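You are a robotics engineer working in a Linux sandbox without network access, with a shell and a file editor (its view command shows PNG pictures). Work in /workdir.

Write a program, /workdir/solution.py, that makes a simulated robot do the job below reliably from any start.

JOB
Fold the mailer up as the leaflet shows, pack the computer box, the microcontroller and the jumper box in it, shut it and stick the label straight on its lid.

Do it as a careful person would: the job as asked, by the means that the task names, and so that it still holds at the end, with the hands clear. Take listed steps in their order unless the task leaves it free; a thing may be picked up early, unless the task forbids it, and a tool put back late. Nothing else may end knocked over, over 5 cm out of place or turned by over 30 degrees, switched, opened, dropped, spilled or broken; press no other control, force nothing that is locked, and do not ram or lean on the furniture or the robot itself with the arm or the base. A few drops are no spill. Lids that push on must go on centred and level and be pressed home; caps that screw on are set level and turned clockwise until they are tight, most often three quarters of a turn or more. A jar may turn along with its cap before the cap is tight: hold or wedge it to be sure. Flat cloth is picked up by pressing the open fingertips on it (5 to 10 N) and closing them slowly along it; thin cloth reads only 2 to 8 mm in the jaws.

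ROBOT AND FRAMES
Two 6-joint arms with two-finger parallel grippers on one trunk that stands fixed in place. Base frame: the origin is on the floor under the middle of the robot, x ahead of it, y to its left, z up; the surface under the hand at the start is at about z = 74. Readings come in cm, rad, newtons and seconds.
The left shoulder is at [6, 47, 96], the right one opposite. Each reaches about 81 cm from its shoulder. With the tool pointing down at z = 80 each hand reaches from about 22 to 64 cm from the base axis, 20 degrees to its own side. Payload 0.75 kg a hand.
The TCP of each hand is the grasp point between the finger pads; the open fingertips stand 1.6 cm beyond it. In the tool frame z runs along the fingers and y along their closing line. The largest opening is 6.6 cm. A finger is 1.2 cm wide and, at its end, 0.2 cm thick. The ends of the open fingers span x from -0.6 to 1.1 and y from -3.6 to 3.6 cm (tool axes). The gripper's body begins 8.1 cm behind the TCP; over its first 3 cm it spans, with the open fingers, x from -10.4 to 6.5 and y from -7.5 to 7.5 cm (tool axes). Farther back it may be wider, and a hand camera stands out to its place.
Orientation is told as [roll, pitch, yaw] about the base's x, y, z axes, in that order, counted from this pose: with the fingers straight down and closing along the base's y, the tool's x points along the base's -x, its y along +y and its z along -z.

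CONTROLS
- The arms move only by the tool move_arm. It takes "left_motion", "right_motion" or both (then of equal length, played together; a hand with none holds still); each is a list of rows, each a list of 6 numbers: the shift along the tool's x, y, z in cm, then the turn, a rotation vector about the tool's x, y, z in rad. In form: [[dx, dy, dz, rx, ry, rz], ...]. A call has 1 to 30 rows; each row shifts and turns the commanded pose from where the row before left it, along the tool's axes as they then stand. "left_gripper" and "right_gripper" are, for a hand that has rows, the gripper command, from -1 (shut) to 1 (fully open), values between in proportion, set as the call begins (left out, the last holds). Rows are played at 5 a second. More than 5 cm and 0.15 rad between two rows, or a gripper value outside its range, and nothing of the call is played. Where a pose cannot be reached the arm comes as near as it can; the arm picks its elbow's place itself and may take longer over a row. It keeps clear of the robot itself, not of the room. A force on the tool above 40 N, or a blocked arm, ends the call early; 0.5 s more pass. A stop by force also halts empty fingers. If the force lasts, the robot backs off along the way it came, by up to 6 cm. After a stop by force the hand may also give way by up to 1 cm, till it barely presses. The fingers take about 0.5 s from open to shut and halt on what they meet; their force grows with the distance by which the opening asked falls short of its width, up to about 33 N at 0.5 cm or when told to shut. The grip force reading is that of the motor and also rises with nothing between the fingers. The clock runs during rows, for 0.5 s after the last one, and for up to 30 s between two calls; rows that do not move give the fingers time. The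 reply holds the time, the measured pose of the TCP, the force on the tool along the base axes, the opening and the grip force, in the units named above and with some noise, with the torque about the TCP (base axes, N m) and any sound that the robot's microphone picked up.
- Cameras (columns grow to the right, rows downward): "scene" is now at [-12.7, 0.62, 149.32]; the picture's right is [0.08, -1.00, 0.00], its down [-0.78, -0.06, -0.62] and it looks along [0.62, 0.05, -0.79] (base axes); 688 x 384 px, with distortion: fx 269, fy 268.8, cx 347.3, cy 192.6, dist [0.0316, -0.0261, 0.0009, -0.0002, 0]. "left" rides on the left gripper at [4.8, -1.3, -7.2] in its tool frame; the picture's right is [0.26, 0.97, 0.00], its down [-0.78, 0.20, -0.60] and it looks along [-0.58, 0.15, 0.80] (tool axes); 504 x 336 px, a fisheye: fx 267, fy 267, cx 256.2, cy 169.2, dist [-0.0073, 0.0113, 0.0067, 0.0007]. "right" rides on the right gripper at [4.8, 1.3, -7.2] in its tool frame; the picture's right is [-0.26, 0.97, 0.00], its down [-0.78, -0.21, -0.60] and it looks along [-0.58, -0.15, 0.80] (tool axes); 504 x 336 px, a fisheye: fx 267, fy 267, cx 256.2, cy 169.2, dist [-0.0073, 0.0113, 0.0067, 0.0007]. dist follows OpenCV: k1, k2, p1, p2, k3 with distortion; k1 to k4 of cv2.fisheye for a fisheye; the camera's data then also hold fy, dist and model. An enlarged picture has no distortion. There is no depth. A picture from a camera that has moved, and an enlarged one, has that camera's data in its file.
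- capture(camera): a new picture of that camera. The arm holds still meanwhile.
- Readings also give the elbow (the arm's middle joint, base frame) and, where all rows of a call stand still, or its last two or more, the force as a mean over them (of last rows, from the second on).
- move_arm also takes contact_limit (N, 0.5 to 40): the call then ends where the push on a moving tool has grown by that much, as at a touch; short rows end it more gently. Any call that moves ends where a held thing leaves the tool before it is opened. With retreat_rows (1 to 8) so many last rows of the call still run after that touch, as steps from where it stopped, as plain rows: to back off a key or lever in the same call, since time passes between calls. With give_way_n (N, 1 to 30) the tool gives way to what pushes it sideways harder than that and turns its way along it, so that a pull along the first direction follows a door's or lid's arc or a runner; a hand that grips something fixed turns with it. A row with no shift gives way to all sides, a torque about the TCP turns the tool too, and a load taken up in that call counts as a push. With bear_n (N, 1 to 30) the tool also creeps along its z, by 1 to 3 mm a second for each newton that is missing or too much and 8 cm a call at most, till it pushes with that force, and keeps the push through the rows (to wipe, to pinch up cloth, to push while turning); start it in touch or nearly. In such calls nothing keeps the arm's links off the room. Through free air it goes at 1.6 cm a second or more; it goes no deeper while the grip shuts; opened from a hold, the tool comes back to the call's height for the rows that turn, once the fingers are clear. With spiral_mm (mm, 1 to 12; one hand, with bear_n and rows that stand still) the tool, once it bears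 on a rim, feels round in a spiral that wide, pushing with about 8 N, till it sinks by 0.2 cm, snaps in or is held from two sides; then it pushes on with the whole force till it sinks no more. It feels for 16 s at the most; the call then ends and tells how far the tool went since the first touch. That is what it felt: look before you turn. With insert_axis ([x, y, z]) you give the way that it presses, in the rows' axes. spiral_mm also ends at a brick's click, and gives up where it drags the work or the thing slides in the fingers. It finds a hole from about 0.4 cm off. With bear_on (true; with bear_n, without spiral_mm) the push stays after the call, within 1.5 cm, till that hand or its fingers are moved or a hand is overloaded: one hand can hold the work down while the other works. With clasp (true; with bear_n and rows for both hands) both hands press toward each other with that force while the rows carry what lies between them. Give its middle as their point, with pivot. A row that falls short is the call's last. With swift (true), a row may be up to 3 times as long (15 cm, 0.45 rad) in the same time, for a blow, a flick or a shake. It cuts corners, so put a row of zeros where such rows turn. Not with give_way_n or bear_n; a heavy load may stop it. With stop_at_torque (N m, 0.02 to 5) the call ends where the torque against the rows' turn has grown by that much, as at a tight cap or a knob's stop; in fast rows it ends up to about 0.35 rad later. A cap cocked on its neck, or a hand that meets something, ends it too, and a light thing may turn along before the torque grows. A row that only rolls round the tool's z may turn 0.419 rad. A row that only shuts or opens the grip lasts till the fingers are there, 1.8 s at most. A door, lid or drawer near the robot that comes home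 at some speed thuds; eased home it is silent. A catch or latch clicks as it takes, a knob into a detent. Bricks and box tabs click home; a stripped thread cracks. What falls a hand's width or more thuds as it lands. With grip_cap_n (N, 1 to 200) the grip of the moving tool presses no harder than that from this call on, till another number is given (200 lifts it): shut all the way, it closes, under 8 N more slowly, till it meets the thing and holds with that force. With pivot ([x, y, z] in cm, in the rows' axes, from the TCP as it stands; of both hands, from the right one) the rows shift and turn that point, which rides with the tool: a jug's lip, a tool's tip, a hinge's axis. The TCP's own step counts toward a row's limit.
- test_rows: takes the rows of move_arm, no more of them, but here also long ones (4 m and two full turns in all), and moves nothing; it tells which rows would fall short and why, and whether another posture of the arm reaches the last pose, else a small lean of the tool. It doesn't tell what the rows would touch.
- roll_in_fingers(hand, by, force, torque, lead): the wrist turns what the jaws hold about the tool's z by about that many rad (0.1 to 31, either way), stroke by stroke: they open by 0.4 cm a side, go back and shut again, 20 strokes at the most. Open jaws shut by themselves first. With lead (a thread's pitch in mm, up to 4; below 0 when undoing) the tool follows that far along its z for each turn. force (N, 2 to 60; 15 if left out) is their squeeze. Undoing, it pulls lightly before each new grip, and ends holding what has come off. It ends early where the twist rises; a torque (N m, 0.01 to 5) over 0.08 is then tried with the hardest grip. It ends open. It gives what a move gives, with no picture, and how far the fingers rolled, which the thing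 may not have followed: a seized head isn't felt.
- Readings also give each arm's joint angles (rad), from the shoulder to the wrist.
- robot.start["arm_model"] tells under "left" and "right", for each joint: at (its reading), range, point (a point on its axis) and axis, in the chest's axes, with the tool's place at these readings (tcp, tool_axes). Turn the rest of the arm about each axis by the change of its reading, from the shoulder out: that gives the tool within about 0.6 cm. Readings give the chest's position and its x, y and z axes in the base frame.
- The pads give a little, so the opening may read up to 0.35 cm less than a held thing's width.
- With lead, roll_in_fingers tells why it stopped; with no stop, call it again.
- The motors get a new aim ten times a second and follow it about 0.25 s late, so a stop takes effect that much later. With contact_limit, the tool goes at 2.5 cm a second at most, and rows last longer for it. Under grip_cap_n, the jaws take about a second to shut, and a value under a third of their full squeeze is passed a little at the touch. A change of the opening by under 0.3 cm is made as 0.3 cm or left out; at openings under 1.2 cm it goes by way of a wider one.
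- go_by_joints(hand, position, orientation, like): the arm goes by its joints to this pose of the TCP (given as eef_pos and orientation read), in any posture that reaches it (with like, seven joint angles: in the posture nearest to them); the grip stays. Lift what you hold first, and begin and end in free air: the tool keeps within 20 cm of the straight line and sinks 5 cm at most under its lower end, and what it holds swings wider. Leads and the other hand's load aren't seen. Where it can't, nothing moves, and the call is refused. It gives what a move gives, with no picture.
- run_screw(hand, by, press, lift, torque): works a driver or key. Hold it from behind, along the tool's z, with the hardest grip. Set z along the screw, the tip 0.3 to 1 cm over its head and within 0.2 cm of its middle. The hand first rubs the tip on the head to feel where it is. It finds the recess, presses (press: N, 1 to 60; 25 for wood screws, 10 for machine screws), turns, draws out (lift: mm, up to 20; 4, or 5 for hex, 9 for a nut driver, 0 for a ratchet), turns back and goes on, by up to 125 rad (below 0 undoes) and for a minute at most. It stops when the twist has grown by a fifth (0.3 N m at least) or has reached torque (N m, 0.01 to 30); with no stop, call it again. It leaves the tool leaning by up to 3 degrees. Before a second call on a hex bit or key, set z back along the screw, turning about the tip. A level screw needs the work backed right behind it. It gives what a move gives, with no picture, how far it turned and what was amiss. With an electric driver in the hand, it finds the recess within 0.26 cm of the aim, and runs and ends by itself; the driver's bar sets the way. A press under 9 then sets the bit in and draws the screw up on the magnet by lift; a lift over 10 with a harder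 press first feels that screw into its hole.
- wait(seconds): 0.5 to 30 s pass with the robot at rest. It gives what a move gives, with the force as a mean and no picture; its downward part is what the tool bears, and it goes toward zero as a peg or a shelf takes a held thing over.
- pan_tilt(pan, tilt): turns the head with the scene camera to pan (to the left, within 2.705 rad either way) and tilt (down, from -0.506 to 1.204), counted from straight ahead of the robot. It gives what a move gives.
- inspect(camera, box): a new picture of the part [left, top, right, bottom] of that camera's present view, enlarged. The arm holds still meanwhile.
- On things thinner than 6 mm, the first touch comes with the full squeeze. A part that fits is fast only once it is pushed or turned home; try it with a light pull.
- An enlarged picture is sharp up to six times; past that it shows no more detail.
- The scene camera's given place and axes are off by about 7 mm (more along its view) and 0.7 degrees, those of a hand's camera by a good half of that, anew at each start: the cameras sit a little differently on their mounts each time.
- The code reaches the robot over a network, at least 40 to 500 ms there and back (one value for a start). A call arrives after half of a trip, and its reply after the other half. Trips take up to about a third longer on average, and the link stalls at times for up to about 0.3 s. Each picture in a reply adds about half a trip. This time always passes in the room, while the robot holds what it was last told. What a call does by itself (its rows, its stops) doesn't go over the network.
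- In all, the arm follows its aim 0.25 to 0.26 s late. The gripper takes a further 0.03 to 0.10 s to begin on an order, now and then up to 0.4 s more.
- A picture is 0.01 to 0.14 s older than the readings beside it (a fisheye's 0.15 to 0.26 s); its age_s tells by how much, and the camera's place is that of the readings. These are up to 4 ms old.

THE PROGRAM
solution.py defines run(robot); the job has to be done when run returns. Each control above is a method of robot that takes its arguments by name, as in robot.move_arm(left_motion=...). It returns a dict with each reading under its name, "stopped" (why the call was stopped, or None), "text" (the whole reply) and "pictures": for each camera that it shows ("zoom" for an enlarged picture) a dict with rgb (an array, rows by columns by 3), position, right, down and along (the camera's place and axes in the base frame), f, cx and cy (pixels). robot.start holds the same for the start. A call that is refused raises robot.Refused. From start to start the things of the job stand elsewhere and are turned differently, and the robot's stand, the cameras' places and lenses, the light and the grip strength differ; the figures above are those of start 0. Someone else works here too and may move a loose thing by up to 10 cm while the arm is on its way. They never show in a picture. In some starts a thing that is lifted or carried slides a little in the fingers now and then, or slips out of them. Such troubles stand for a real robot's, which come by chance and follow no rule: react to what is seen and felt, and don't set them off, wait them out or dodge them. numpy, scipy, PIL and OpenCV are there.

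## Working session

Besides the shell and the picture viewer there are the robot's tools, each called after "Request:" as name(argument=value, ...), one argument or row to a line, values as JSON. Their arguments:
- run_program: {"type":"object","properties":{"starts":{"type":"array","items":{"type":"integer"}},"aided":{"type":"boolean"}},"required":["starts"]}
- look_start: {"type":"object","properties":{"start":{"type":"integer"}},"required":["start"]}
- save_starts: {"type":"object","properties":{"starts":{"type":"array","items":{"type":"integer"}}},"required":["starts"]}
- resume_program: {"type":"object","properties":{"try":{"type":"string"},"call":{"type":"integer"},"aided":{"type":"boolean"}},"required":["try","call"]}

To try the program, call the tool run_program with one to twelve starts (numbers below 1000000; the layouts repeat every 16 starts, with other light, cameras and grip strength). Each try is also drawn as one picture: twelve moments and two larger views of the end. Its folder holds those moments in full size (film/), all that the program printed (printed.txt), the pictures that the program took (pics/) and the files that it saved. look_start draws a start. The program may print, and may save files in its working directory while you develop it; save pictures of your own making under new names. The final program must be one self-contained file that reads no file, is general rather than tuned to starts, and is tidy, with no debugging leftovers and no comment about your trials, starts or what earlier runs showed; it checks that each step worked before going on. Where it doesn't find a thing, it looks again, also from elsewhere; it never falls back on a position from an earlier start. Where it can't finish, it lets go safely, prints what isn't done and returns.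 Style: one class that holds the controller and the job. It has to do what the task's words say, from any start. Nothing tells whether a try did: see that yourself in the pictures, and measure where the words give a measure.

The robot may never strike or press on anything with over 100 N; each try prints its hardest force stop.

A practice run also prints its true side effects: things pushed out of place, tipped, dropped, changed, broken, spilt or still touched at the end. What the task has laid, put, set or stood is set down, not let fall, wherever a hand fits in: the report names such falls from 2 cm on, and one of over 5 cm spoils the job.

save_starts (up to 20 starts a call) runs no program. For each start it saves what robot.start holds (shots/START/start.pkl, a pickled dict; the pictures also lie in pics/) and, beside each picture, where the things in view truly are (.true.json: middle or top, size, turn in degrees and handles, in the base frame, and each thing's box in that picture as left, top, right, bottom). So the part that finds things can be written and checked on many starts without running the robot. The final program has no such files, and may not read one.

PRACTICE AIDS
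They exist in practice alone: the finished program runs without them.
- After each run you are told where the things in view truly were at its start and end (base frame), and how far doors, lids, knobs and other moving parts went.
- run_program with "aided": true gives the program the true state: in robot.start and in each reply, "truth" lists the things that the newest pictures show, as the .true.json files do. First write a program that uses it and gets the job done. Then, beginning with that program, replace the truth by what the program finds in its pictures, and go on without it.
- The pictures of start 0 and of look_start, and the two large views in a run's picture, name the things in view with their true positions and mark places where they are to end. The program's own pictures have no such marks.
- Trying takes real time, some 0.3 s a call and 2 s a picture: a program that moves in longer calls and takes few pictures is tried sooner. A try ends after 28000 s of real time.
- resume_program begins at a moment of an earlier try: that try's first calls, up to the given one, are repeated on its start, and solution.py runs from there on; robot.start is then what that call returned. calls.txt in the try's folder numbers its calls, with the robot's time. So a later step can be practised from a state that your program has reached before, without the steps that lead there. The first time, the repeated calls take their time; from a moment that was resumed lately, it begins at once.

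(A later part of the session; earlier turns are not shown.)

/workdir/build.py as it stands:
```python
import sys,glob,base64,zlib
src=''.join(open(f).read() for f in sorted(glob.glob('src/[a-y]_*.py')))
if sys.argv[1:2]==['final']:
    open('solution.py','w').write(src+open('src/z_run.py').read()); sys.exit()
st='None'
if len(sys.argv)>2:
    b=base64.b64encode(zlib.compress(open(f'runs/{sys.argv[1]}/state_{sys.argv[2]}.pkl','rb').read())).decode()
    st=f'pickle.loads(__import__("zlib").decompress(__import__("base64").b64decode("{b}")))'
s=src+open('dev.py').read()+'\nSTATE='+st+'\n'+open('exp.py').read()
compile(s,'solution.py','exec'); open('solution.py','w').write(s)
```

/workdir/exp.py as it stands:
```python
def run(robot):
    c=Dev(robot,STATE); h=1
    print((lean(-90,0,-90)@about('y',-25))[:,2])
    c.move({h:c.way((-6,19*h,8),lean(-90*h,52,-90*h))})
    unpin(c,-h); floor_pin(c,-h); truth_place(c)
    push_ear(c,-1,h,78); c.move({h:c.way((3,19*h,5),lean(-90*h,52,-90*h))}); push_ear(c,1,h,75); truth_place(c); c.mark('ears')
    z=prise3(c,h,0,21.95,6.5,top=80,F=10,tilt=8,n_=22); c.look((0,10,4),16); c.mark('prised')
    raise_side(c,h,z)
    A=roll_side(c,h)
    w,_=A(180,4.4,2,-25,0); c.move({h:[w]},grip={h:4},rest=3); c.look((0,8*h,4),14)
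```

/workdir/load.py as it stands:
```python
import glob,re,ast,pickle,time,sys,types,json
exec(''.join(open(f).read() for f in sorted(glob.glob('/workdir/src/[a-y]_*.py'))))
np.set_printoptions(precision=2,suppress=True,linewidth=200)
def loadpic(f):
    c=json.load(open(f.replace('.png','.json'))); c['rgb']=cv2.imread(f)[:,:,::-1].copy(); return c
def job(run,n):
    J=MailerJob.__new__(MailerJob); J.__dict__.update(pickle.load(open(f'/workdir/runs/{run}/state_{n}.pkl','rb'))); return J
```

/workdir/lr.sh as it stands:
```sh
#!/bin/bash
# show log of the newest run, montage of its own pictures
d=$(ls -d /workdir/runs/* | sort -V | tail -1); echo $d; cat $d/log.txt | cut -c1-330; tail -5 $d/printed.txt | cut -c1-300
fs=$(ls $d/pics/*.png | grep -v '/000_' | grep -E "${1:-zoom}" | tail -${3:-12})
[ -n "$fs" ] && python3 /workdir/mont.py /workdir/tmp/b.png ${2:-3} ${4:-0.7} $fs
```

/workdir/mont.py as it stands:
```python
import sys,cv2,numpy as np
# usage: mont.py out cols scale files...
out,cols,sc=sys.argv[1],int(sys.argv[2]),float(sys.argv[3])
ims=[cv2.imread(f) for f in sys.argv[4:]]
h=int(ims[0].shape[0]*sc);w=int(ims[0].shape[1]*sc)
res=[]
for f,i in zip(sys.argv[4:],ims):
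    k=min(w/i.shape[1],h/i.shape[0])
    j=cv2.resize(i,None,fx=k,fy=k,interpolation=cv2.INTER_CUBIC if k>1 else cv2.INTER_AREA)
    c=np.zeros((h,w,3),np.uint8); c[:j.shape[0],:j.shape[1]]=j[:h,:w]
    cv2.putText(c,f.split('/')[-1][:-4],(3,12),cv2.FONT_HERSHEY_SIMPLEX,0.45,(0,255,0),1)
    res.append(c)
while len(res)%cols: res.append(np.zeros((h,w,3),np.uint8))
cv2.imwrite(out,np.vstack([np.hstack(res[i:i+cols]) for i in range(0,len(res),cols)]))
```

```bash
cd /workdir && ./lr.sh zoom 4 20 0.55
```

```text
/workdir/runs/042_start3
[ 0.42  0.   -0.91]
[117] pinned t=209.7 | r tip[-2.11 -4.85  0.28] d[ 0.02 -0.04  0.03] F[-1. -2. 17.] w0.0
   [118]  mailer [34.0, 0.5, 74.1] 0.0 0 {'Lfront ear': 3.5, 'Rwall top': 0.7, 'back': 74.6, 'Rback ear': -1.1, 'front': 77.9}
[120] ear t=214.1 | l tip[-3.75  6.17  4.06] d[-0.36 -0.19  0.04] F[-1.  4.  2.] w0.0
   [121]  mailer [34.0, 0.4, 74.1] 0.0 0 {'Lback ear': -1.2, 'Lfront ear': 136.7, 'Rwall top': 0.7, 'back': 74.6, 'Rback ear': -1.1, 'front': 64.1}
   [124]  mailer [34.0, 0.4, 74.1] 0.0 0 {'Lback ear': -1.2, 'Lfront ear': 81.6, 'Rwall top': 0.7, 'back': 74.6, 'Rback ear': -1.1, 'front': 64.0}
[127] ear t=232.2 | l tip[3.63 6.37 4.06] d[ 0.05  0.01 -0.07] F[-3.  3.  3.] w0.0
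   [128]  mailer [34.3, 0.2, 74.1] -2.0 0 {'Lback ear': 1.8, 'Lfront ear': 81.5, 'Rwall top': 0.7, 'back': 72.8, 'Rback ear': -1.1, 'front': 64.1}
   [131]  mailer [34.3, 0.2, 74.1] -2.0 0 {'Lback ear': 1.8, 'Lfront ear': 81.4, 'back': 72.8, 'Rback ear': -1.1, 'front': 64.1}
   [132]  mailer [34.3, 0.2, 74.1] -2.0 0 {'Lback ear': 1.8, 'Lfront ear': 81.4, 'back': 72.8, 'Rback ear': -1.1, 'front': 64.1}
== mark 132 ears t=244.6
   edge [-0.19 22.05  0.12] [-2.  11.7  7.2] top [-0.24 17.02  5.78] [-3.7  5.7  2.3]
   [138]  mailer [34.4, 0.2, 74.1] -2.0 0 {'Linner': 29.4, 'Lback ear': 1.9, 'Lfront ear': 81.4, 'back': 72.8, 'front': 64.1}
== mark 138 prised t=256.4
[140] under t=260.3 | l tip[-0.12 20.6   0.76] d[-0.11  0.01 -0.18] F[-4.  2.  3.] w3.6
   [141]  mailer [34.4, 0.2, 74.1] -2.0 0 {'Linner': 29.4, 'Lback ear': 1.9, 'Lfront ear': 81.4, 'back': 72.8, 'Rback ear': -1.1, 'front': 64.1}
[142] (45, 45, 3.6) t=263.5 | l tip[-0.24 13.51  8.81] d[-0.26 -0.29 -0.04] F[-1.  0. -3.] w3.6
   [143]  mailer [34.4, 0.2, 74.1] -2.0 0 {'Linner': 31.1, 'Lback ear': 2.1, 'Lfront ear': 81.4, 'back': 72.8, 'Rback ear': -1.1, 'front': 64.1}
[144] (86, 62, 3.5) t=266.2 | l tip[-0.28  6.06  8.94] d[-0.29 -0.06 -0.18] F[-4.  4.  2.] w3.6
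   [145]  mailer [34.4, 0.2, 74.1] -2.0 0 {'Lback ear': 2.1, 'Lfront ear': 81.4, 'back': 72.8, 'Rback ear': -1.1, 'front': 64.1, 'lid': -8.2}
[146] (88, 98, 3.6) t=267.8 | l tip[-0.08  5.11  6.43] d[-0.07  0.16 -0.37] F[-3.  3.  2.] w3.6
   [147]  mailer [34.4, 0.2, 74.1] -2.0 0 {'Lback ear': 2.1, 'Lfront ear': 81.4, 'back': 72.8, 'Rback ear': -1.1, 'front': 64.1, 'lid': -8.2}
== mark 147 raised t=267.8
   [149]  mailer [34.4, 0.2, 74.1] -2.0 0 {'Linner': 31.1, 'Lback ear': 2.1, 'Lfront ear': 81.4, 'back': 72.8, 'Rback ear': -1.1, 'front': 64.1}
[151] 60 t=274.5 | l tip[-0.36  6.99  6.6 ] d[-0.46 -0.47  0.12] F[-3.  3.  2.] w5.0
   [152]  mailer [34.4, 0.2, 74.1] -2.0 0 {'Lback ear': 2.1, 'Lfront ear': 81.4, 'back': 72.8, 'Rback ear': -1.1, 'front': 64.1}
[153] 85 t=276.0 | l tip[-0.26  6.78  5.85] d[-0.37 -0.43  0.07] F[ 0.  0. -4.] w4.48
   [154]  mailer [34.4, 0.2, 74.1] -2.0 0 {'Lback ear': 2.1, 'Lfront ear': 81.4, 'back': 72.8, 'Rback ear': -1.1, 'front': 64.1}
[155] 110 t=277.4 | l tip[-0.28  6.93  5.12] d[-0.4  -0.33  0.02] F[ 0.  0. -3.] w3.8
   [156]  mailer [34.4, 0.2, 74.1] -2.0 0 {'Linner': 31.1, 'Lback ear': 2.1, 'Lfront ear': 81.4, 'back': 72.8, 'Rback ear': -1.1, 'front': 64.1}
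[157] 130 t=278.7 | l tip[-0.23  6.91  4.71] d[-0.38 -0.63 -0.03] F[-2.  4.  2.] w2.88
   [158]  mailer [34.4, 0.2, 74.1] -2.0 0 {'Linner': 31.1, 'Lback ear': 2.1, 'Lfront ear': 81.4, 'back': 72.8, 'Rback ear': -1.1, 'front': 64.1}
[159] 150 t=279.9 | l tip[-0.22  7.35  4.54] d[-0.36 -0.53  0.  ] F[-2.  4.  2.] w2.08
   [160]  mailer [34.4, 0.2, 74.1] -2.0 0 {'Linner': 31.1, 'Lback ear': 2.1, 'Lfront ear': 81.4, 'back': 72.8, 'Rback ear': -1.1, 'front': 64.0}
[161] 168 t=281.2 | l tip[-0.24  7.71  4.56] d[-0.39 -0.52  0.08] F[-2.  5.  2.] w1.4
   [162]  mailer [34.4, 0.2, 74.1] -2.0 0 {'Linner': 31.1, 'Lback ear': 2.1, 'Lfront ear': 81.4, 'back': 72.8, 'Rback ear': -1.1, 'front': 64.0}
[163] 180 t=282.2 | l tip[-0.14  7.99  4.48] d[-0.29 -0.47  0.03] F[-3.  5.  1.] w1.0
   [164]  mailer [34.4, 0.2, 74.1] -2.0 0 {'Linner': 31.1, 'Lback ear': 2.1, 'Lfront ear': 81.4, 'back': 72.8, 'Rback ear': -1.1, 'front': 64.0}
[165] shut t=283.9 | l tip[-0.14  7.96  4.52] d[-0.29 -0.5   0.07] F[-0.  3.  3.] w0.0
   [166]  mailer [34.4, 0.2, 74.1] -2.0 0 {'Linner': 31.1, 'Lback ear': 2.1, 'Lfront ear': 81.4, 'back': 72.8, 'Rback ear': -1.1, 'front': 64.0}
== mark 166 squeezed t=283.9
   [168]  mailer [34.4, 0.2, 74.1] -2.0 0 {'Linner': 31.1, 'Lback ear': 2.1, 'Lfront ear': 81.4, 'back': 72.8, 'Rback ear': -1.1, 'front': 64.0}
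```

```bash
cd /workdir && ls runs/042_start3/pics | tr '\n' ' '; fs=$(ls runs/042_start3/pics/*zoom.png | tail -21 | head -12); python3 mont.py tmp/b.png 3 0.7 $fs
```

```text
134_zoom.json 134_zoom.png 145_zoom.json 145_zoom.png 148_zoom.json 148_zoom.png 152_zoom.json 152_zoom.png 156_zoom.json 156_zoom.png 160_zoom.json 160_zoom.png 161_zoom.json 161_zoom.png 168_zoom.json 168_zoom.png 171_zoom.json 171_zoom.png 173_zoom.json 173_zoom.png 175_zoom.json 175_zoom.png 177_zoom.json 177_zoom.png 180_zoom.json 180_zoom.png 183_zoom.json 183_zoom.png 185_zoom.json 185_zoom.png 187_zoom.json 187_zoom.png 189_zoom.json 189_zoom.png 191_zoom.json 191_zoom.png 193_zoom.json 193_zoom.png 195_zoom.json 195_zoom.png 197_zoom.json 197_zoom.png 200_zoom.json 200_zoom.png 
```

View /workdir/tmp/b.png

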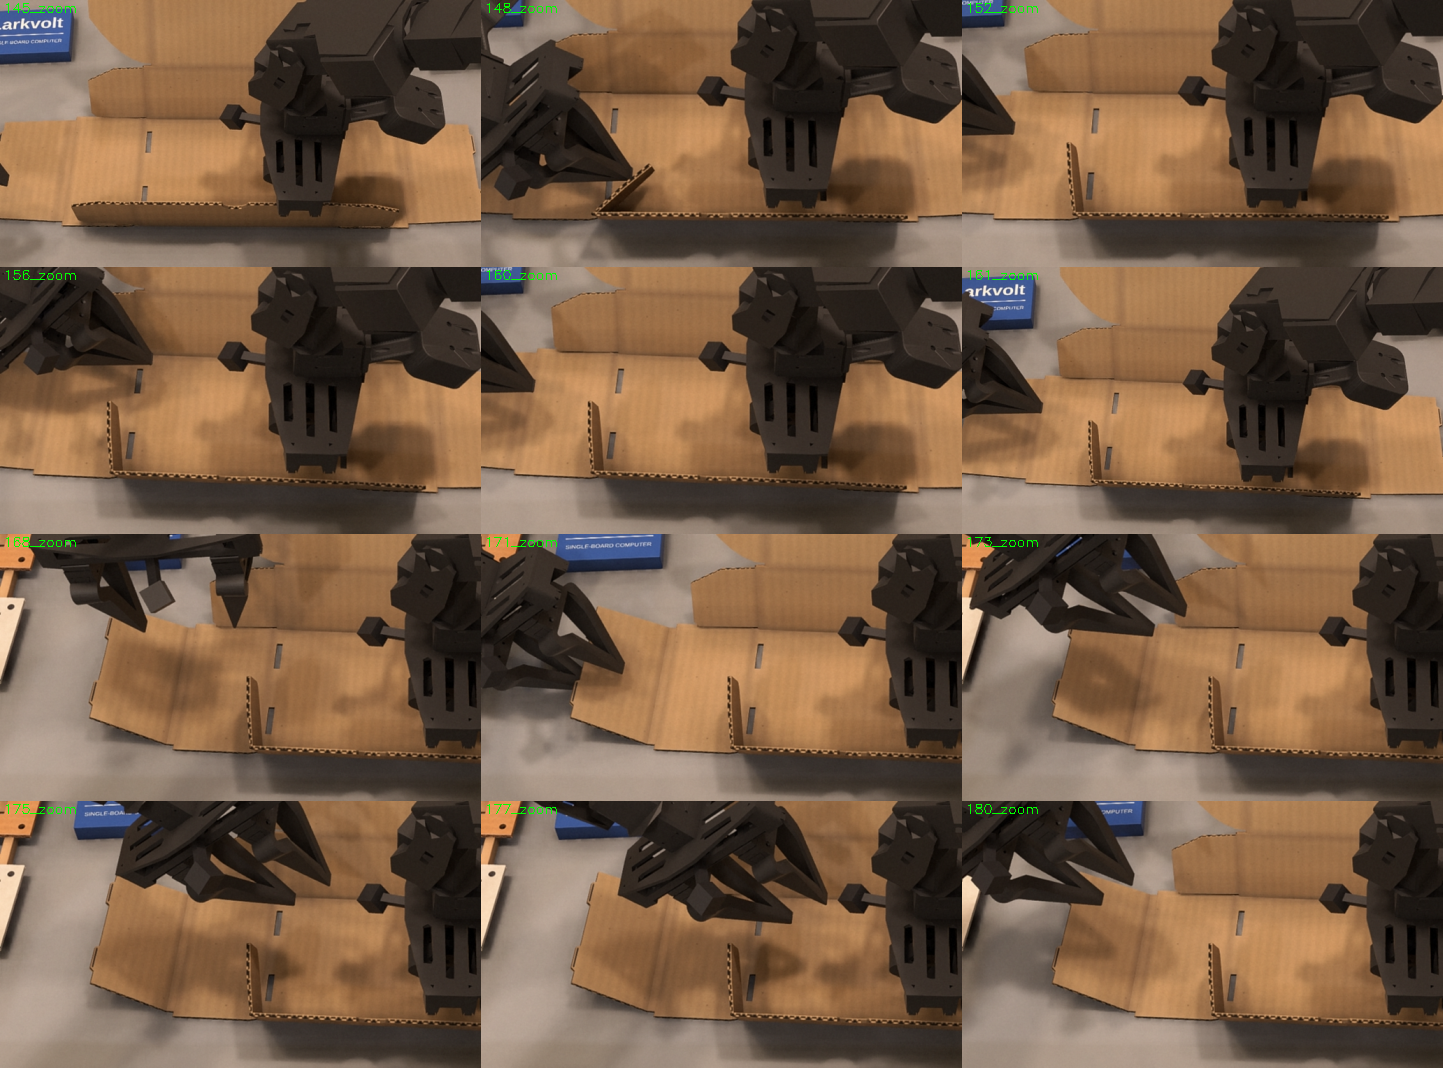

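```bash
cd /workdir; ls; wc -l src/*.py dev.py exp.py build.py chk.py
```

```text
an1.py
an2.py
an3.py
an4.py
an5.py
an6.py
an7.py
an8.py
an9.py
build.py
chk.py
dev.py
exp.py
lib0.py
load.py
log.txt
lr.sh
mont.py
off1.py
pics
runs
shots
solution.py
src
start0
t1.py
t2.py
t3.py
t4.py
tmp
top.py
vis0.py
  142 src/a_head.py
  177 src/b_arm.py
  153 src/c_see.py
   40 src/d_survey.py
  256 dev.py
   10 exp.py
   10 build.py
   63 chk.py
  851 total
```

```bash
cd /workdir; cat src/a_head.py src/b_arm.py
```

```text
"""Fold a mailer, pack three boxes in it, shut it and label it.

Lengths are in cm, angles in degrees unless they are joint angles. The mailer's frame has its origin on the table under
the middle of the base, x toward the lid and y to the left. A hand is named by its side: +1 is left, -1 is right.
"""
import cv2
import numpy as np
from scipy.ndimage import map_coordinates
from scipy.optimize import least_squares
from scipy.spatial.transform import Rotation

LEFT, RIGHT = 1, -1
BACK, FRONT = 1, -1
NAME = {LEFT: 'left', RIGHT: 'right'}
TABLE = 74.0
JOINTS = [0, 1, 3, 4, 5, 6]
DOWN = np.diag([-1.0, 1.0, -1.0])
TIP = np.array([0.25, 0.0, 1.6])
STIFFNESS = np.array([80.0, 190, 260, 130, 100, 50])

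CARD = 0.3
HALF_OUTLINE = [(-11.97, 1.6), (-11.97, 8.5), (-11.65, 8.5), (-11.65, 11.4), (-10.3, 13.65), (-5.85, 13.65), (-5.6, 13.7),
                (-5.6, 15.8), (-5.35, 15.8), (-5.2, 21.95), (-3.9, 21.95), (-3.9, 22.2), (-2.1, 22.2), (-2.1, 21.95),
                (2.1, 21.95), (2.1, 22.2), (3.9, 22.2), (3.9, 21.95), (5.2, 21.95), (5.35, 15.8), (5.6, 15.8), (5.6, 13.7),
                (5.85, 13.65), (10.3, 13.65), (11.65, 11.4), (11.65, 8.5), (11.97, 8.5), (12.2, 7.64), (12.8, 9.7),
                (14.6, 11.7), (17.0, 13.0), (20.2, 13.0), (22.8, 7.64), (23.0, 7.2), (27.5, 7.2), (28.6, 6.0), (28.6, 0.0)]
OUTLINE = np.array(HALF_OUTLINE + [(x, -y) for x, y in HALF_OUTLINE[::-1]])


def panel_tree():
    """For each panel of the blank: its parent, a point on its crease, the axis it folds about and its corners when flat."""
    def span(x0, x1, y0, y1):
        return [(x0, y0), (x1, y0), (x1, y1), (x0, y1)]

    tree = {'base': (None, (0, 0), (0, 0), span(-5.67, 5.67, -8.83, 8.83))}
    for end in (BACK, FRONT):
        tree['wall', end] = 'base', (5.67 * end, 0), (0, -end), span(5.67 * end, 11.97 * end, -8.5, 8.5)
    tree['lid'] = ('wall', BACK), (11.97, 0), (0, -1), span(11.97, 23.0, -7.64, 7.64)
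    tree['tuck'] = 'lid', (23.0, 0), (0, -1), [(23.0, -7.2), (27.5, -7.2), (28.6, -6.0), (28.6, 6.0), (27.5, 7.2), (23.0, 7.2)]
    for h in NAME:
        for end in (BACK, FRONT):
            ear = [(5.85, 8.5), (11.65, 8.5), (11.65, 11.4), (10.3, 13.65), (5.85, 13.65)]
            tree['ear', end, h] = ('wall', end), (0, 8.5 * h), (h, 0), [(x * end, y * h) for x, y in ear]
        tree['outer', h] = 'base', (0, 8.83 * h), (h, 0), span(-5.6, 5.6, 8.83 * h, 15.13 * h)
        tree['top', h] = ('outer', h), (0, 15.13 * h), (h, 0), span(-5.6, 5.6, 15.13 * h, 15.83 * h)
        tree['inner', h] = ('top', h), (0, 15.83 * h), (h, 0), span(-5.3, 5.3, 15.83 * h, 21.95 * h)
        wing = [(12.2, 7.64), (22.8, 7.64), (20.2, 13.0), (17.0, 13.0), (14.6, 11.7), (12.8, 9.7)]
        tree['wing', h] = 'lid', (0, 7.64 * h), (h, 0), [(x, y * h) for x, y in wing]
    return tree


PANELS = panel_tree()


def vec(*values):
    return np.array(values, float)


def unit(v):
    return np.asarray(v, float) / np.linalg.norm(v)


def rot(v):
    return cv2.Rodrigues(np.asarray(v, float))[0]


def rotvec(R):
    return cv2.Rodrigues(np.asarray(R, float))[0].ravel() if np.trace(R) > -0.9 else Rotation.from_matrix(R).as_rotvec()


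def about(axis, degrees):
    return rot(np.eye(3)['xyz'.index(axis)] * np.radians(degrees))


def sind(degrees):
    return np.sin(np.radians(degrees))


def cosd(degrees):
    return np.cos(np.radians(degrees))


def lean(azimuth, tilt, roll=0):
    """Tool axes with the fingers leaning toward an azimuth. At roll 0 they close level, the camera on the lower side."""
    return about('z', azimuth) @ about('y', -tilt) @ DOWN @ about('z', roll)


def folded(panel, points, angles):
    """Where points of a panel, given as on the flat blank with their height over it, lie when the creases have these angles."""
    points = np.array(points, float)
    while panel != 'base':
        parent, hinge, axis, _ = PANELS[panel]
        hinge = vec(*hinge, CARD / 2)
        points = (points - hinge) @ rot(vec(*axis, 0) * np.radians(angles.get(panel, 0))).T + hinge
        panel = parent
    return points


def project(cam, points):
    X = (np.atleast_2d(points) - cam['position']) @ cam['axes']
    if cam['fisheye']:
        r = np.hypot(X[:, 0], X[:, 1]) + 1e-9
        t = np.arctan2(r, X[:, 2])
        xy = X[:, :2] * (t * np.polyval([*cam['dist'][::-1], 1], t * t) / r)[:, None]
    else:
        k1, k2, p1, p2, k3 = cam['dist']
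        x, y = (X[:, :2] / np.maximum(X[:, 2:], 1e-3)).T
        r = np.minimum(x * x + y * y, 3)
        g = 1 + r * (k1 + r * (k2 + r * k3))
        xy = np.c_[x * g + 2 * p1 * x * y + p2 * (r + 2 * x * x), y * g + p1 * (r + 2 * y * y) + 2 * p2 * x * y]
    return xy * cam['focus'] + cam['centre']


def shifted(cam, change, pivot=None):
    """The camera, turned about a pivot (itself by default) by change[3:] and shifted by change[:3]."""
    R = rot(change[3:6])
    pivot = cam['position'] if pivot is None else pivot
    return dict(cam, position=pivot + R @ (cam['position'] - pivot) + change[:3], axes=R @ cam['axes'])


def sample(image, pixels):
    return map_coordinates(image, [pixels[..., 1], pixels[..., 0]], order=1, mode='nearest')


class Setback(Exception):
    """A step that did not work out."""


class MailerJob:
    def __init__(self, robot):
        self.robot = robot
        self.reading = dict(robot.start)
        self.chain = {h: self.read_chain(h) for h in NAME}
        self.offset = {h: np.zeros(6) for h in NAME}
        self.mount = {h: np.zeros(6) for h in NAME}
        self.scene_error = np.zeros(6)
        self.play = {h: np.zeros(6) for h in NAME}
        self.command, self.goal = {}, {}
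        for h in NAME:
            self.resync(h)
        self.scene = None
        self.place = vec(0, 0, 0)

    # ---- arms ----

    def call(self, control, **arguments):
        reply = getattr(self.robot, control)(**arguments)
        self.reading.update(reply)
        return reply

    def read_chain(self, h):
        model, chest = self.reading['arm_model'][NAME[h]], vec(*self.reading['chest position'])
        u, _, w = np.linalg.svd(np.array(model['tool_axes']).T)
        return dict(at=np.array(model['at'])[JOINTS], range=np.array(model['range'])[JOINTS], tcp=model['tcp'] + chest,
                    point=np.array(model['point'])[JOINTS] + chest, axis=[unit(model['axis'][j]) for j in JOINTS], R=u @ w)

    def forward(self, h, q):
        """TCP, tool axes, joint places and joint axes at these joint angles."""
        chain, R, t, places, axes = self.chain[h], np.eye(3), np.zeros(3), np.empty((6, 3)), np.empty((6, 3))
        for j in range(6):
            places[j], axes[j] = R @ chain['point'][j] + t, R @ chain['axis'][j]
            R = R @ rot(chain['axis'][j] * (q[j] - chain['at'][j]))
            t = places[j] - R @ chain['point'][j]
        return R @ chain['tcp'] + t, R @ chain['R'], places, axes

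    def inverse(self, h, p, R, q):
        """The joint angles near q that bring the tool to a pose, or None."""
        low, high = (self.chain[h]['range'] + self.offset[h][:, None] + [0.04, -0.04]).T
        for _ in range(60):
            here, axes_here, places, axes = self.forward(h, q)
            miss = np.r_[p - here, 20 * rotvec(R @ axes_here.T)]
            if miss @ miss < 1e-4:
                break
            J = np.r_[np.cross(axes, here - places).T, 20 * axes.T]
            step = np.linalg.solve(J.T @ J + 0.3 * np.eye(6), J.T @ miss)
            q = np.clip(q + step * min(1, 0.4 / np.abs(step).max()), low, high)
        return q if miss @ miss < 0.01 else None

    def posture(self, h, p, R, bend=1):
        """Joint angles for a pose, with the wrist bent the usual way (1) or the other (-1), or None."""
        chain = self.chain[h]
        wrist = p - 20 * R[:, 2] - chain['point'][1]
        if np.linalg.norm(wrist) > 59.5:
            return None
        q = vec(np.arctan2(-h * wrist[1], wrist[0]), 0.4, 1.6, 0, 1, 0)
        for _ in range(6):
            _, _, places, axes = self.forward(h, q)
            J = np.cross(axes[:3], places[4] - places[:3]).T
            q[:3] += np.clip(np.linalg.solve(J.T @ J + np.eye(3), J.T @ (p - 20 * R[:, 2] - places[4])), -0.5, 0.5)
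        _, _, places, axes = self.forward(h, q)
        forearm = unit(places[4] - places[3])
        hinge = bend * np.cross(forearm, R[:, 2])
        q[3] = np.arctan2(np.cross(axes[4], hinge) @ axes[3], axes[4] @ hinge)
        q[4] = bend * np.arccos(np.clip(forearm @ R[:, 2], -1, 1))
        _, now, _, axes = self.forward(h, q)
        q[5] = rotvec(R @ now.T) @ axes[5]
        return self.inverse(h, p, R, q)

    def joints(self, h):
        return np.array(self.reading[NAME[h] + '_joint angles'])[JOINTS] + self.offset[h]

    def pose(self, h):
        return self.forward(h, self.joints(h))[:2]

    def force(self, h):
        return vec(*self.reading[NAME[h] + '_contact_force'])

    def width(self, h):
        return self.reading[NAME[h] + '_grip_width']

    def resync(self, h):
        """Take the measured pose as the commanded one, as the robot does after a stop."""
        turn = Rotation.from_euler('xyz', self.reading[NAME[h] + '_orientation']).as_matrix()
        self.command[h] = vec(*self.reading[NAME[h] + '_eef_pos']), turn @ DOWN
        self.goal[h] = self.joints(h), np.zeros(3)

    def anchor(self, h):
        """With the hand at rest in free air, work back from where it is to what it has been commanded."""
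        self.goal[h] = self.joints(h), np.zeros(3)
        self.command[h] = self.order(h, *self.goal[h])

    def order(self, h, q, push):
        """The pose to command so that the soft joints come to rest at q while the tool pushes with a force."""
        p, _, places, axes = self.forward(h, q)
        weight = np.zeros(6)
        for mass, middle, count in ((0.8, (places[1] + places[2]) / 2, 2), (0.85, (places[2] + places[4]) / 2, 3),
                                    (0.95, (places[4] + p) / 2, 6)):
            weight[:count] += mass * 0.0981 * (np.cross(middle - places[:count], [0, 0, -1]) * axes[:count]).sum(1)
        sag = weight * vec(0, 2.45, 2.55, 2.5, 12, 0)
        friction = vec(5.5, 0, 0, 3.3, 3, 5.5) + np.abs(weight) * vec(0, 1.68, 2.25, 0, 0, 0)
        load = np.cross(axes, p - places) @ push / 100
        return self.forward(h, q - self.offset[h] + (friction * self.play[h] - sag) / 1000 + load / STIFFNESS)[:2]

    def way(self, point, R, push=(0, 0, 0), by=TIP):
        """A waypoint that brings the tool's point `by` to a point; point, axes and push are in the mailer's frame."""
        turn = about('z', self.place[2])
        return self.to_world(point) - turn @ R @ by, turn @ R, turn @ vec(*push), by

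    def to_world(self, points, place=None):
        x, y, yaw = self.place if place is None else place
        return np.asarray(points, float) @ about('z', yaw).T + (x, y, TABLE)

    def to_mailer(self, points):
        return (np.asarray(points, float) - (*self.place[:2], TABLE)) @ about('z', self.place[2])

    def tip(self, h, by=TIP):
        p, R = self.pose(h)
        return self.to_mailer(p + R @ by)

    def move(self, ways, speed=12, turn=0.6, rest=0, **options):
        """Lead the hands through their waypoints on straight lines; the hands keep step with each other."""
        ways = {h: w if isinstance(w, list) else [w] for h, w in ways.items()}
        paths = {h: [self.goal[h]] for h in ways}
        for i in range(max(map(len, ways.values()))):
            legs = {}
            for h, w in ways.items():
                (p, R, _, _), (goal, axes, push, by) = self.forward(h, paths[h][-1][0]), w[min(i, len(w) - 1)]
                legs[h] = p + R @ by, goal + axes @ by, R, rotvec(R.T @ axes), paths[h][-1][1], push, by
            count = max(max(np.linalg.norm(b - a) / speed, np.linalg.norm(swing) / turn, np.linalg.norm(g - f) / 25)
                        for a, b, _, swing, f, g, _ in legs.values())
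            count = max(1, int(np.ceil(5 * count - 0.05)))
            for h, (a, b, R, swing, f, g, by) in legs.items():
                for t in np.arange(1, count + 1) / count:
                    axes = R @ rot(swing * t)
                    q = self.inverse(h, a + (b - a) * t - axes @ by, axes, paths[h][-1][0])
                    if q is None:
                        raise Setback(f'the {NAME[h]} hand cannot reach {(a + (b - a) * t).round(1)}')
                    paths[h].append((q, f + (g - f) * t))
        return self.run_paths({h: path[1:] + path[-1:] * rest for h, path in paths.items()}, **options)

    def swing(self, targets, rest=0, **options):
        """Bring the hands to joint angles through free air, every joint at an even pace."""
        count = 1
        for h, q in targets.items():
            poses = [self.forward(h, a) for a in np.linspace(self.goal[h][0], q, 9)]
            for (p, R, _, _), (p2, R2, _, _) in zip(poses, poses[1:]):
                count = max(count, 8 * np.linalg.norm(p2 - p) / 4.2, 8 * np.linalg.norm(rotvec(R.T @ R2)) / 0.14)
        steps = {h: list(np.linspace(self.goal[h][0], q, int(np.ceil(count)) + 1)[1:]) + [q] * rest for h, q in targets.items()}
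        return self.run_paths({h: [(q, np.zeros(3)) for q in path] for h, path in steps.items()}, **options)

    def lean_on(self, pushes):
        """Let hands that touch something stay where they are and push with these forces (in the mailer's frame)."""
        turn = about('z', self.place[2])
        return self.run_paths({h: [(self.joints(h), self.goal[h][1] * (1 - t) + t * turn @ push) for t in (0.35, 0.7, 1, 1)]
                               for h, push in pushes.items()})

    def run_paths(self, paths, grip=None, **options):
        """Play lists of (joint angles, push) as rows. Returns whether they ran to their end."""
        for first in range(0, len(next(iter(paths.values()))), 30):
            arguments = {NAME[h] + '_gripper': float(np.clip(width / 3.3 - 1, -1, 1)) for h, width in (grip or {}).items()}
            for h, path in paths.items():
                rows, (p, R) = [], self.command[h]
                for q, push in path[first:first + 30]:
                    self.play[h] = np.clip(self.play[h] + (q - self.goal[h][0]) / 0.002, -1, 1)
                    self.goal[h] = q, push
                    target, axes = self.order(h, q, push)
                    shift, swing = R.T @ (target - p), rotvec(R.T @ axes)
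                    shift *= min(1, 4.9 / (np.linalg.norm(shift) + 1e-9))
                    swing *= min(1, 0.148 / (np.linalg.norm(swing) + 1e-9))
                    rows.append([*map(float, shift), *map(float, swing)])
                    p, R = p + R @ shift, R @ rot(swing)
                arguments[NAME[h] + '_motion'], self.command[h] = rows, (p, R)
            reply = self.call('move_arm', **arguments, **options)
            if reply['stopped'] or 'out of reach' in reply['text']:
                for h in NAME:
                    self.resync(h)
                return False
        return True

    def jump(self, h, p, R, bend=1):
        """Go by the robot's own joint motion, which can flip the wrist and makes the commanded pose exactly known."""
        q = self.posture(h, p, R, bend)
        if q is None:
            raise Setback(f'the {NAME[h]} hand cannot reach {p.round(1)}')
        p, R = self.forward(h, q - self.offset[h])[:2]
        self.call('go_by_joints', hand=NAME[h], position=p.tolist(), like=np.insert(q - self.offset[h], 2, 0).tolist(),
                  orientation=Rotation.from_matrix(R @ DOWN).as_euler('xyz').tolist())
        self.resync(h)
        self.command[h] = p, R
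```

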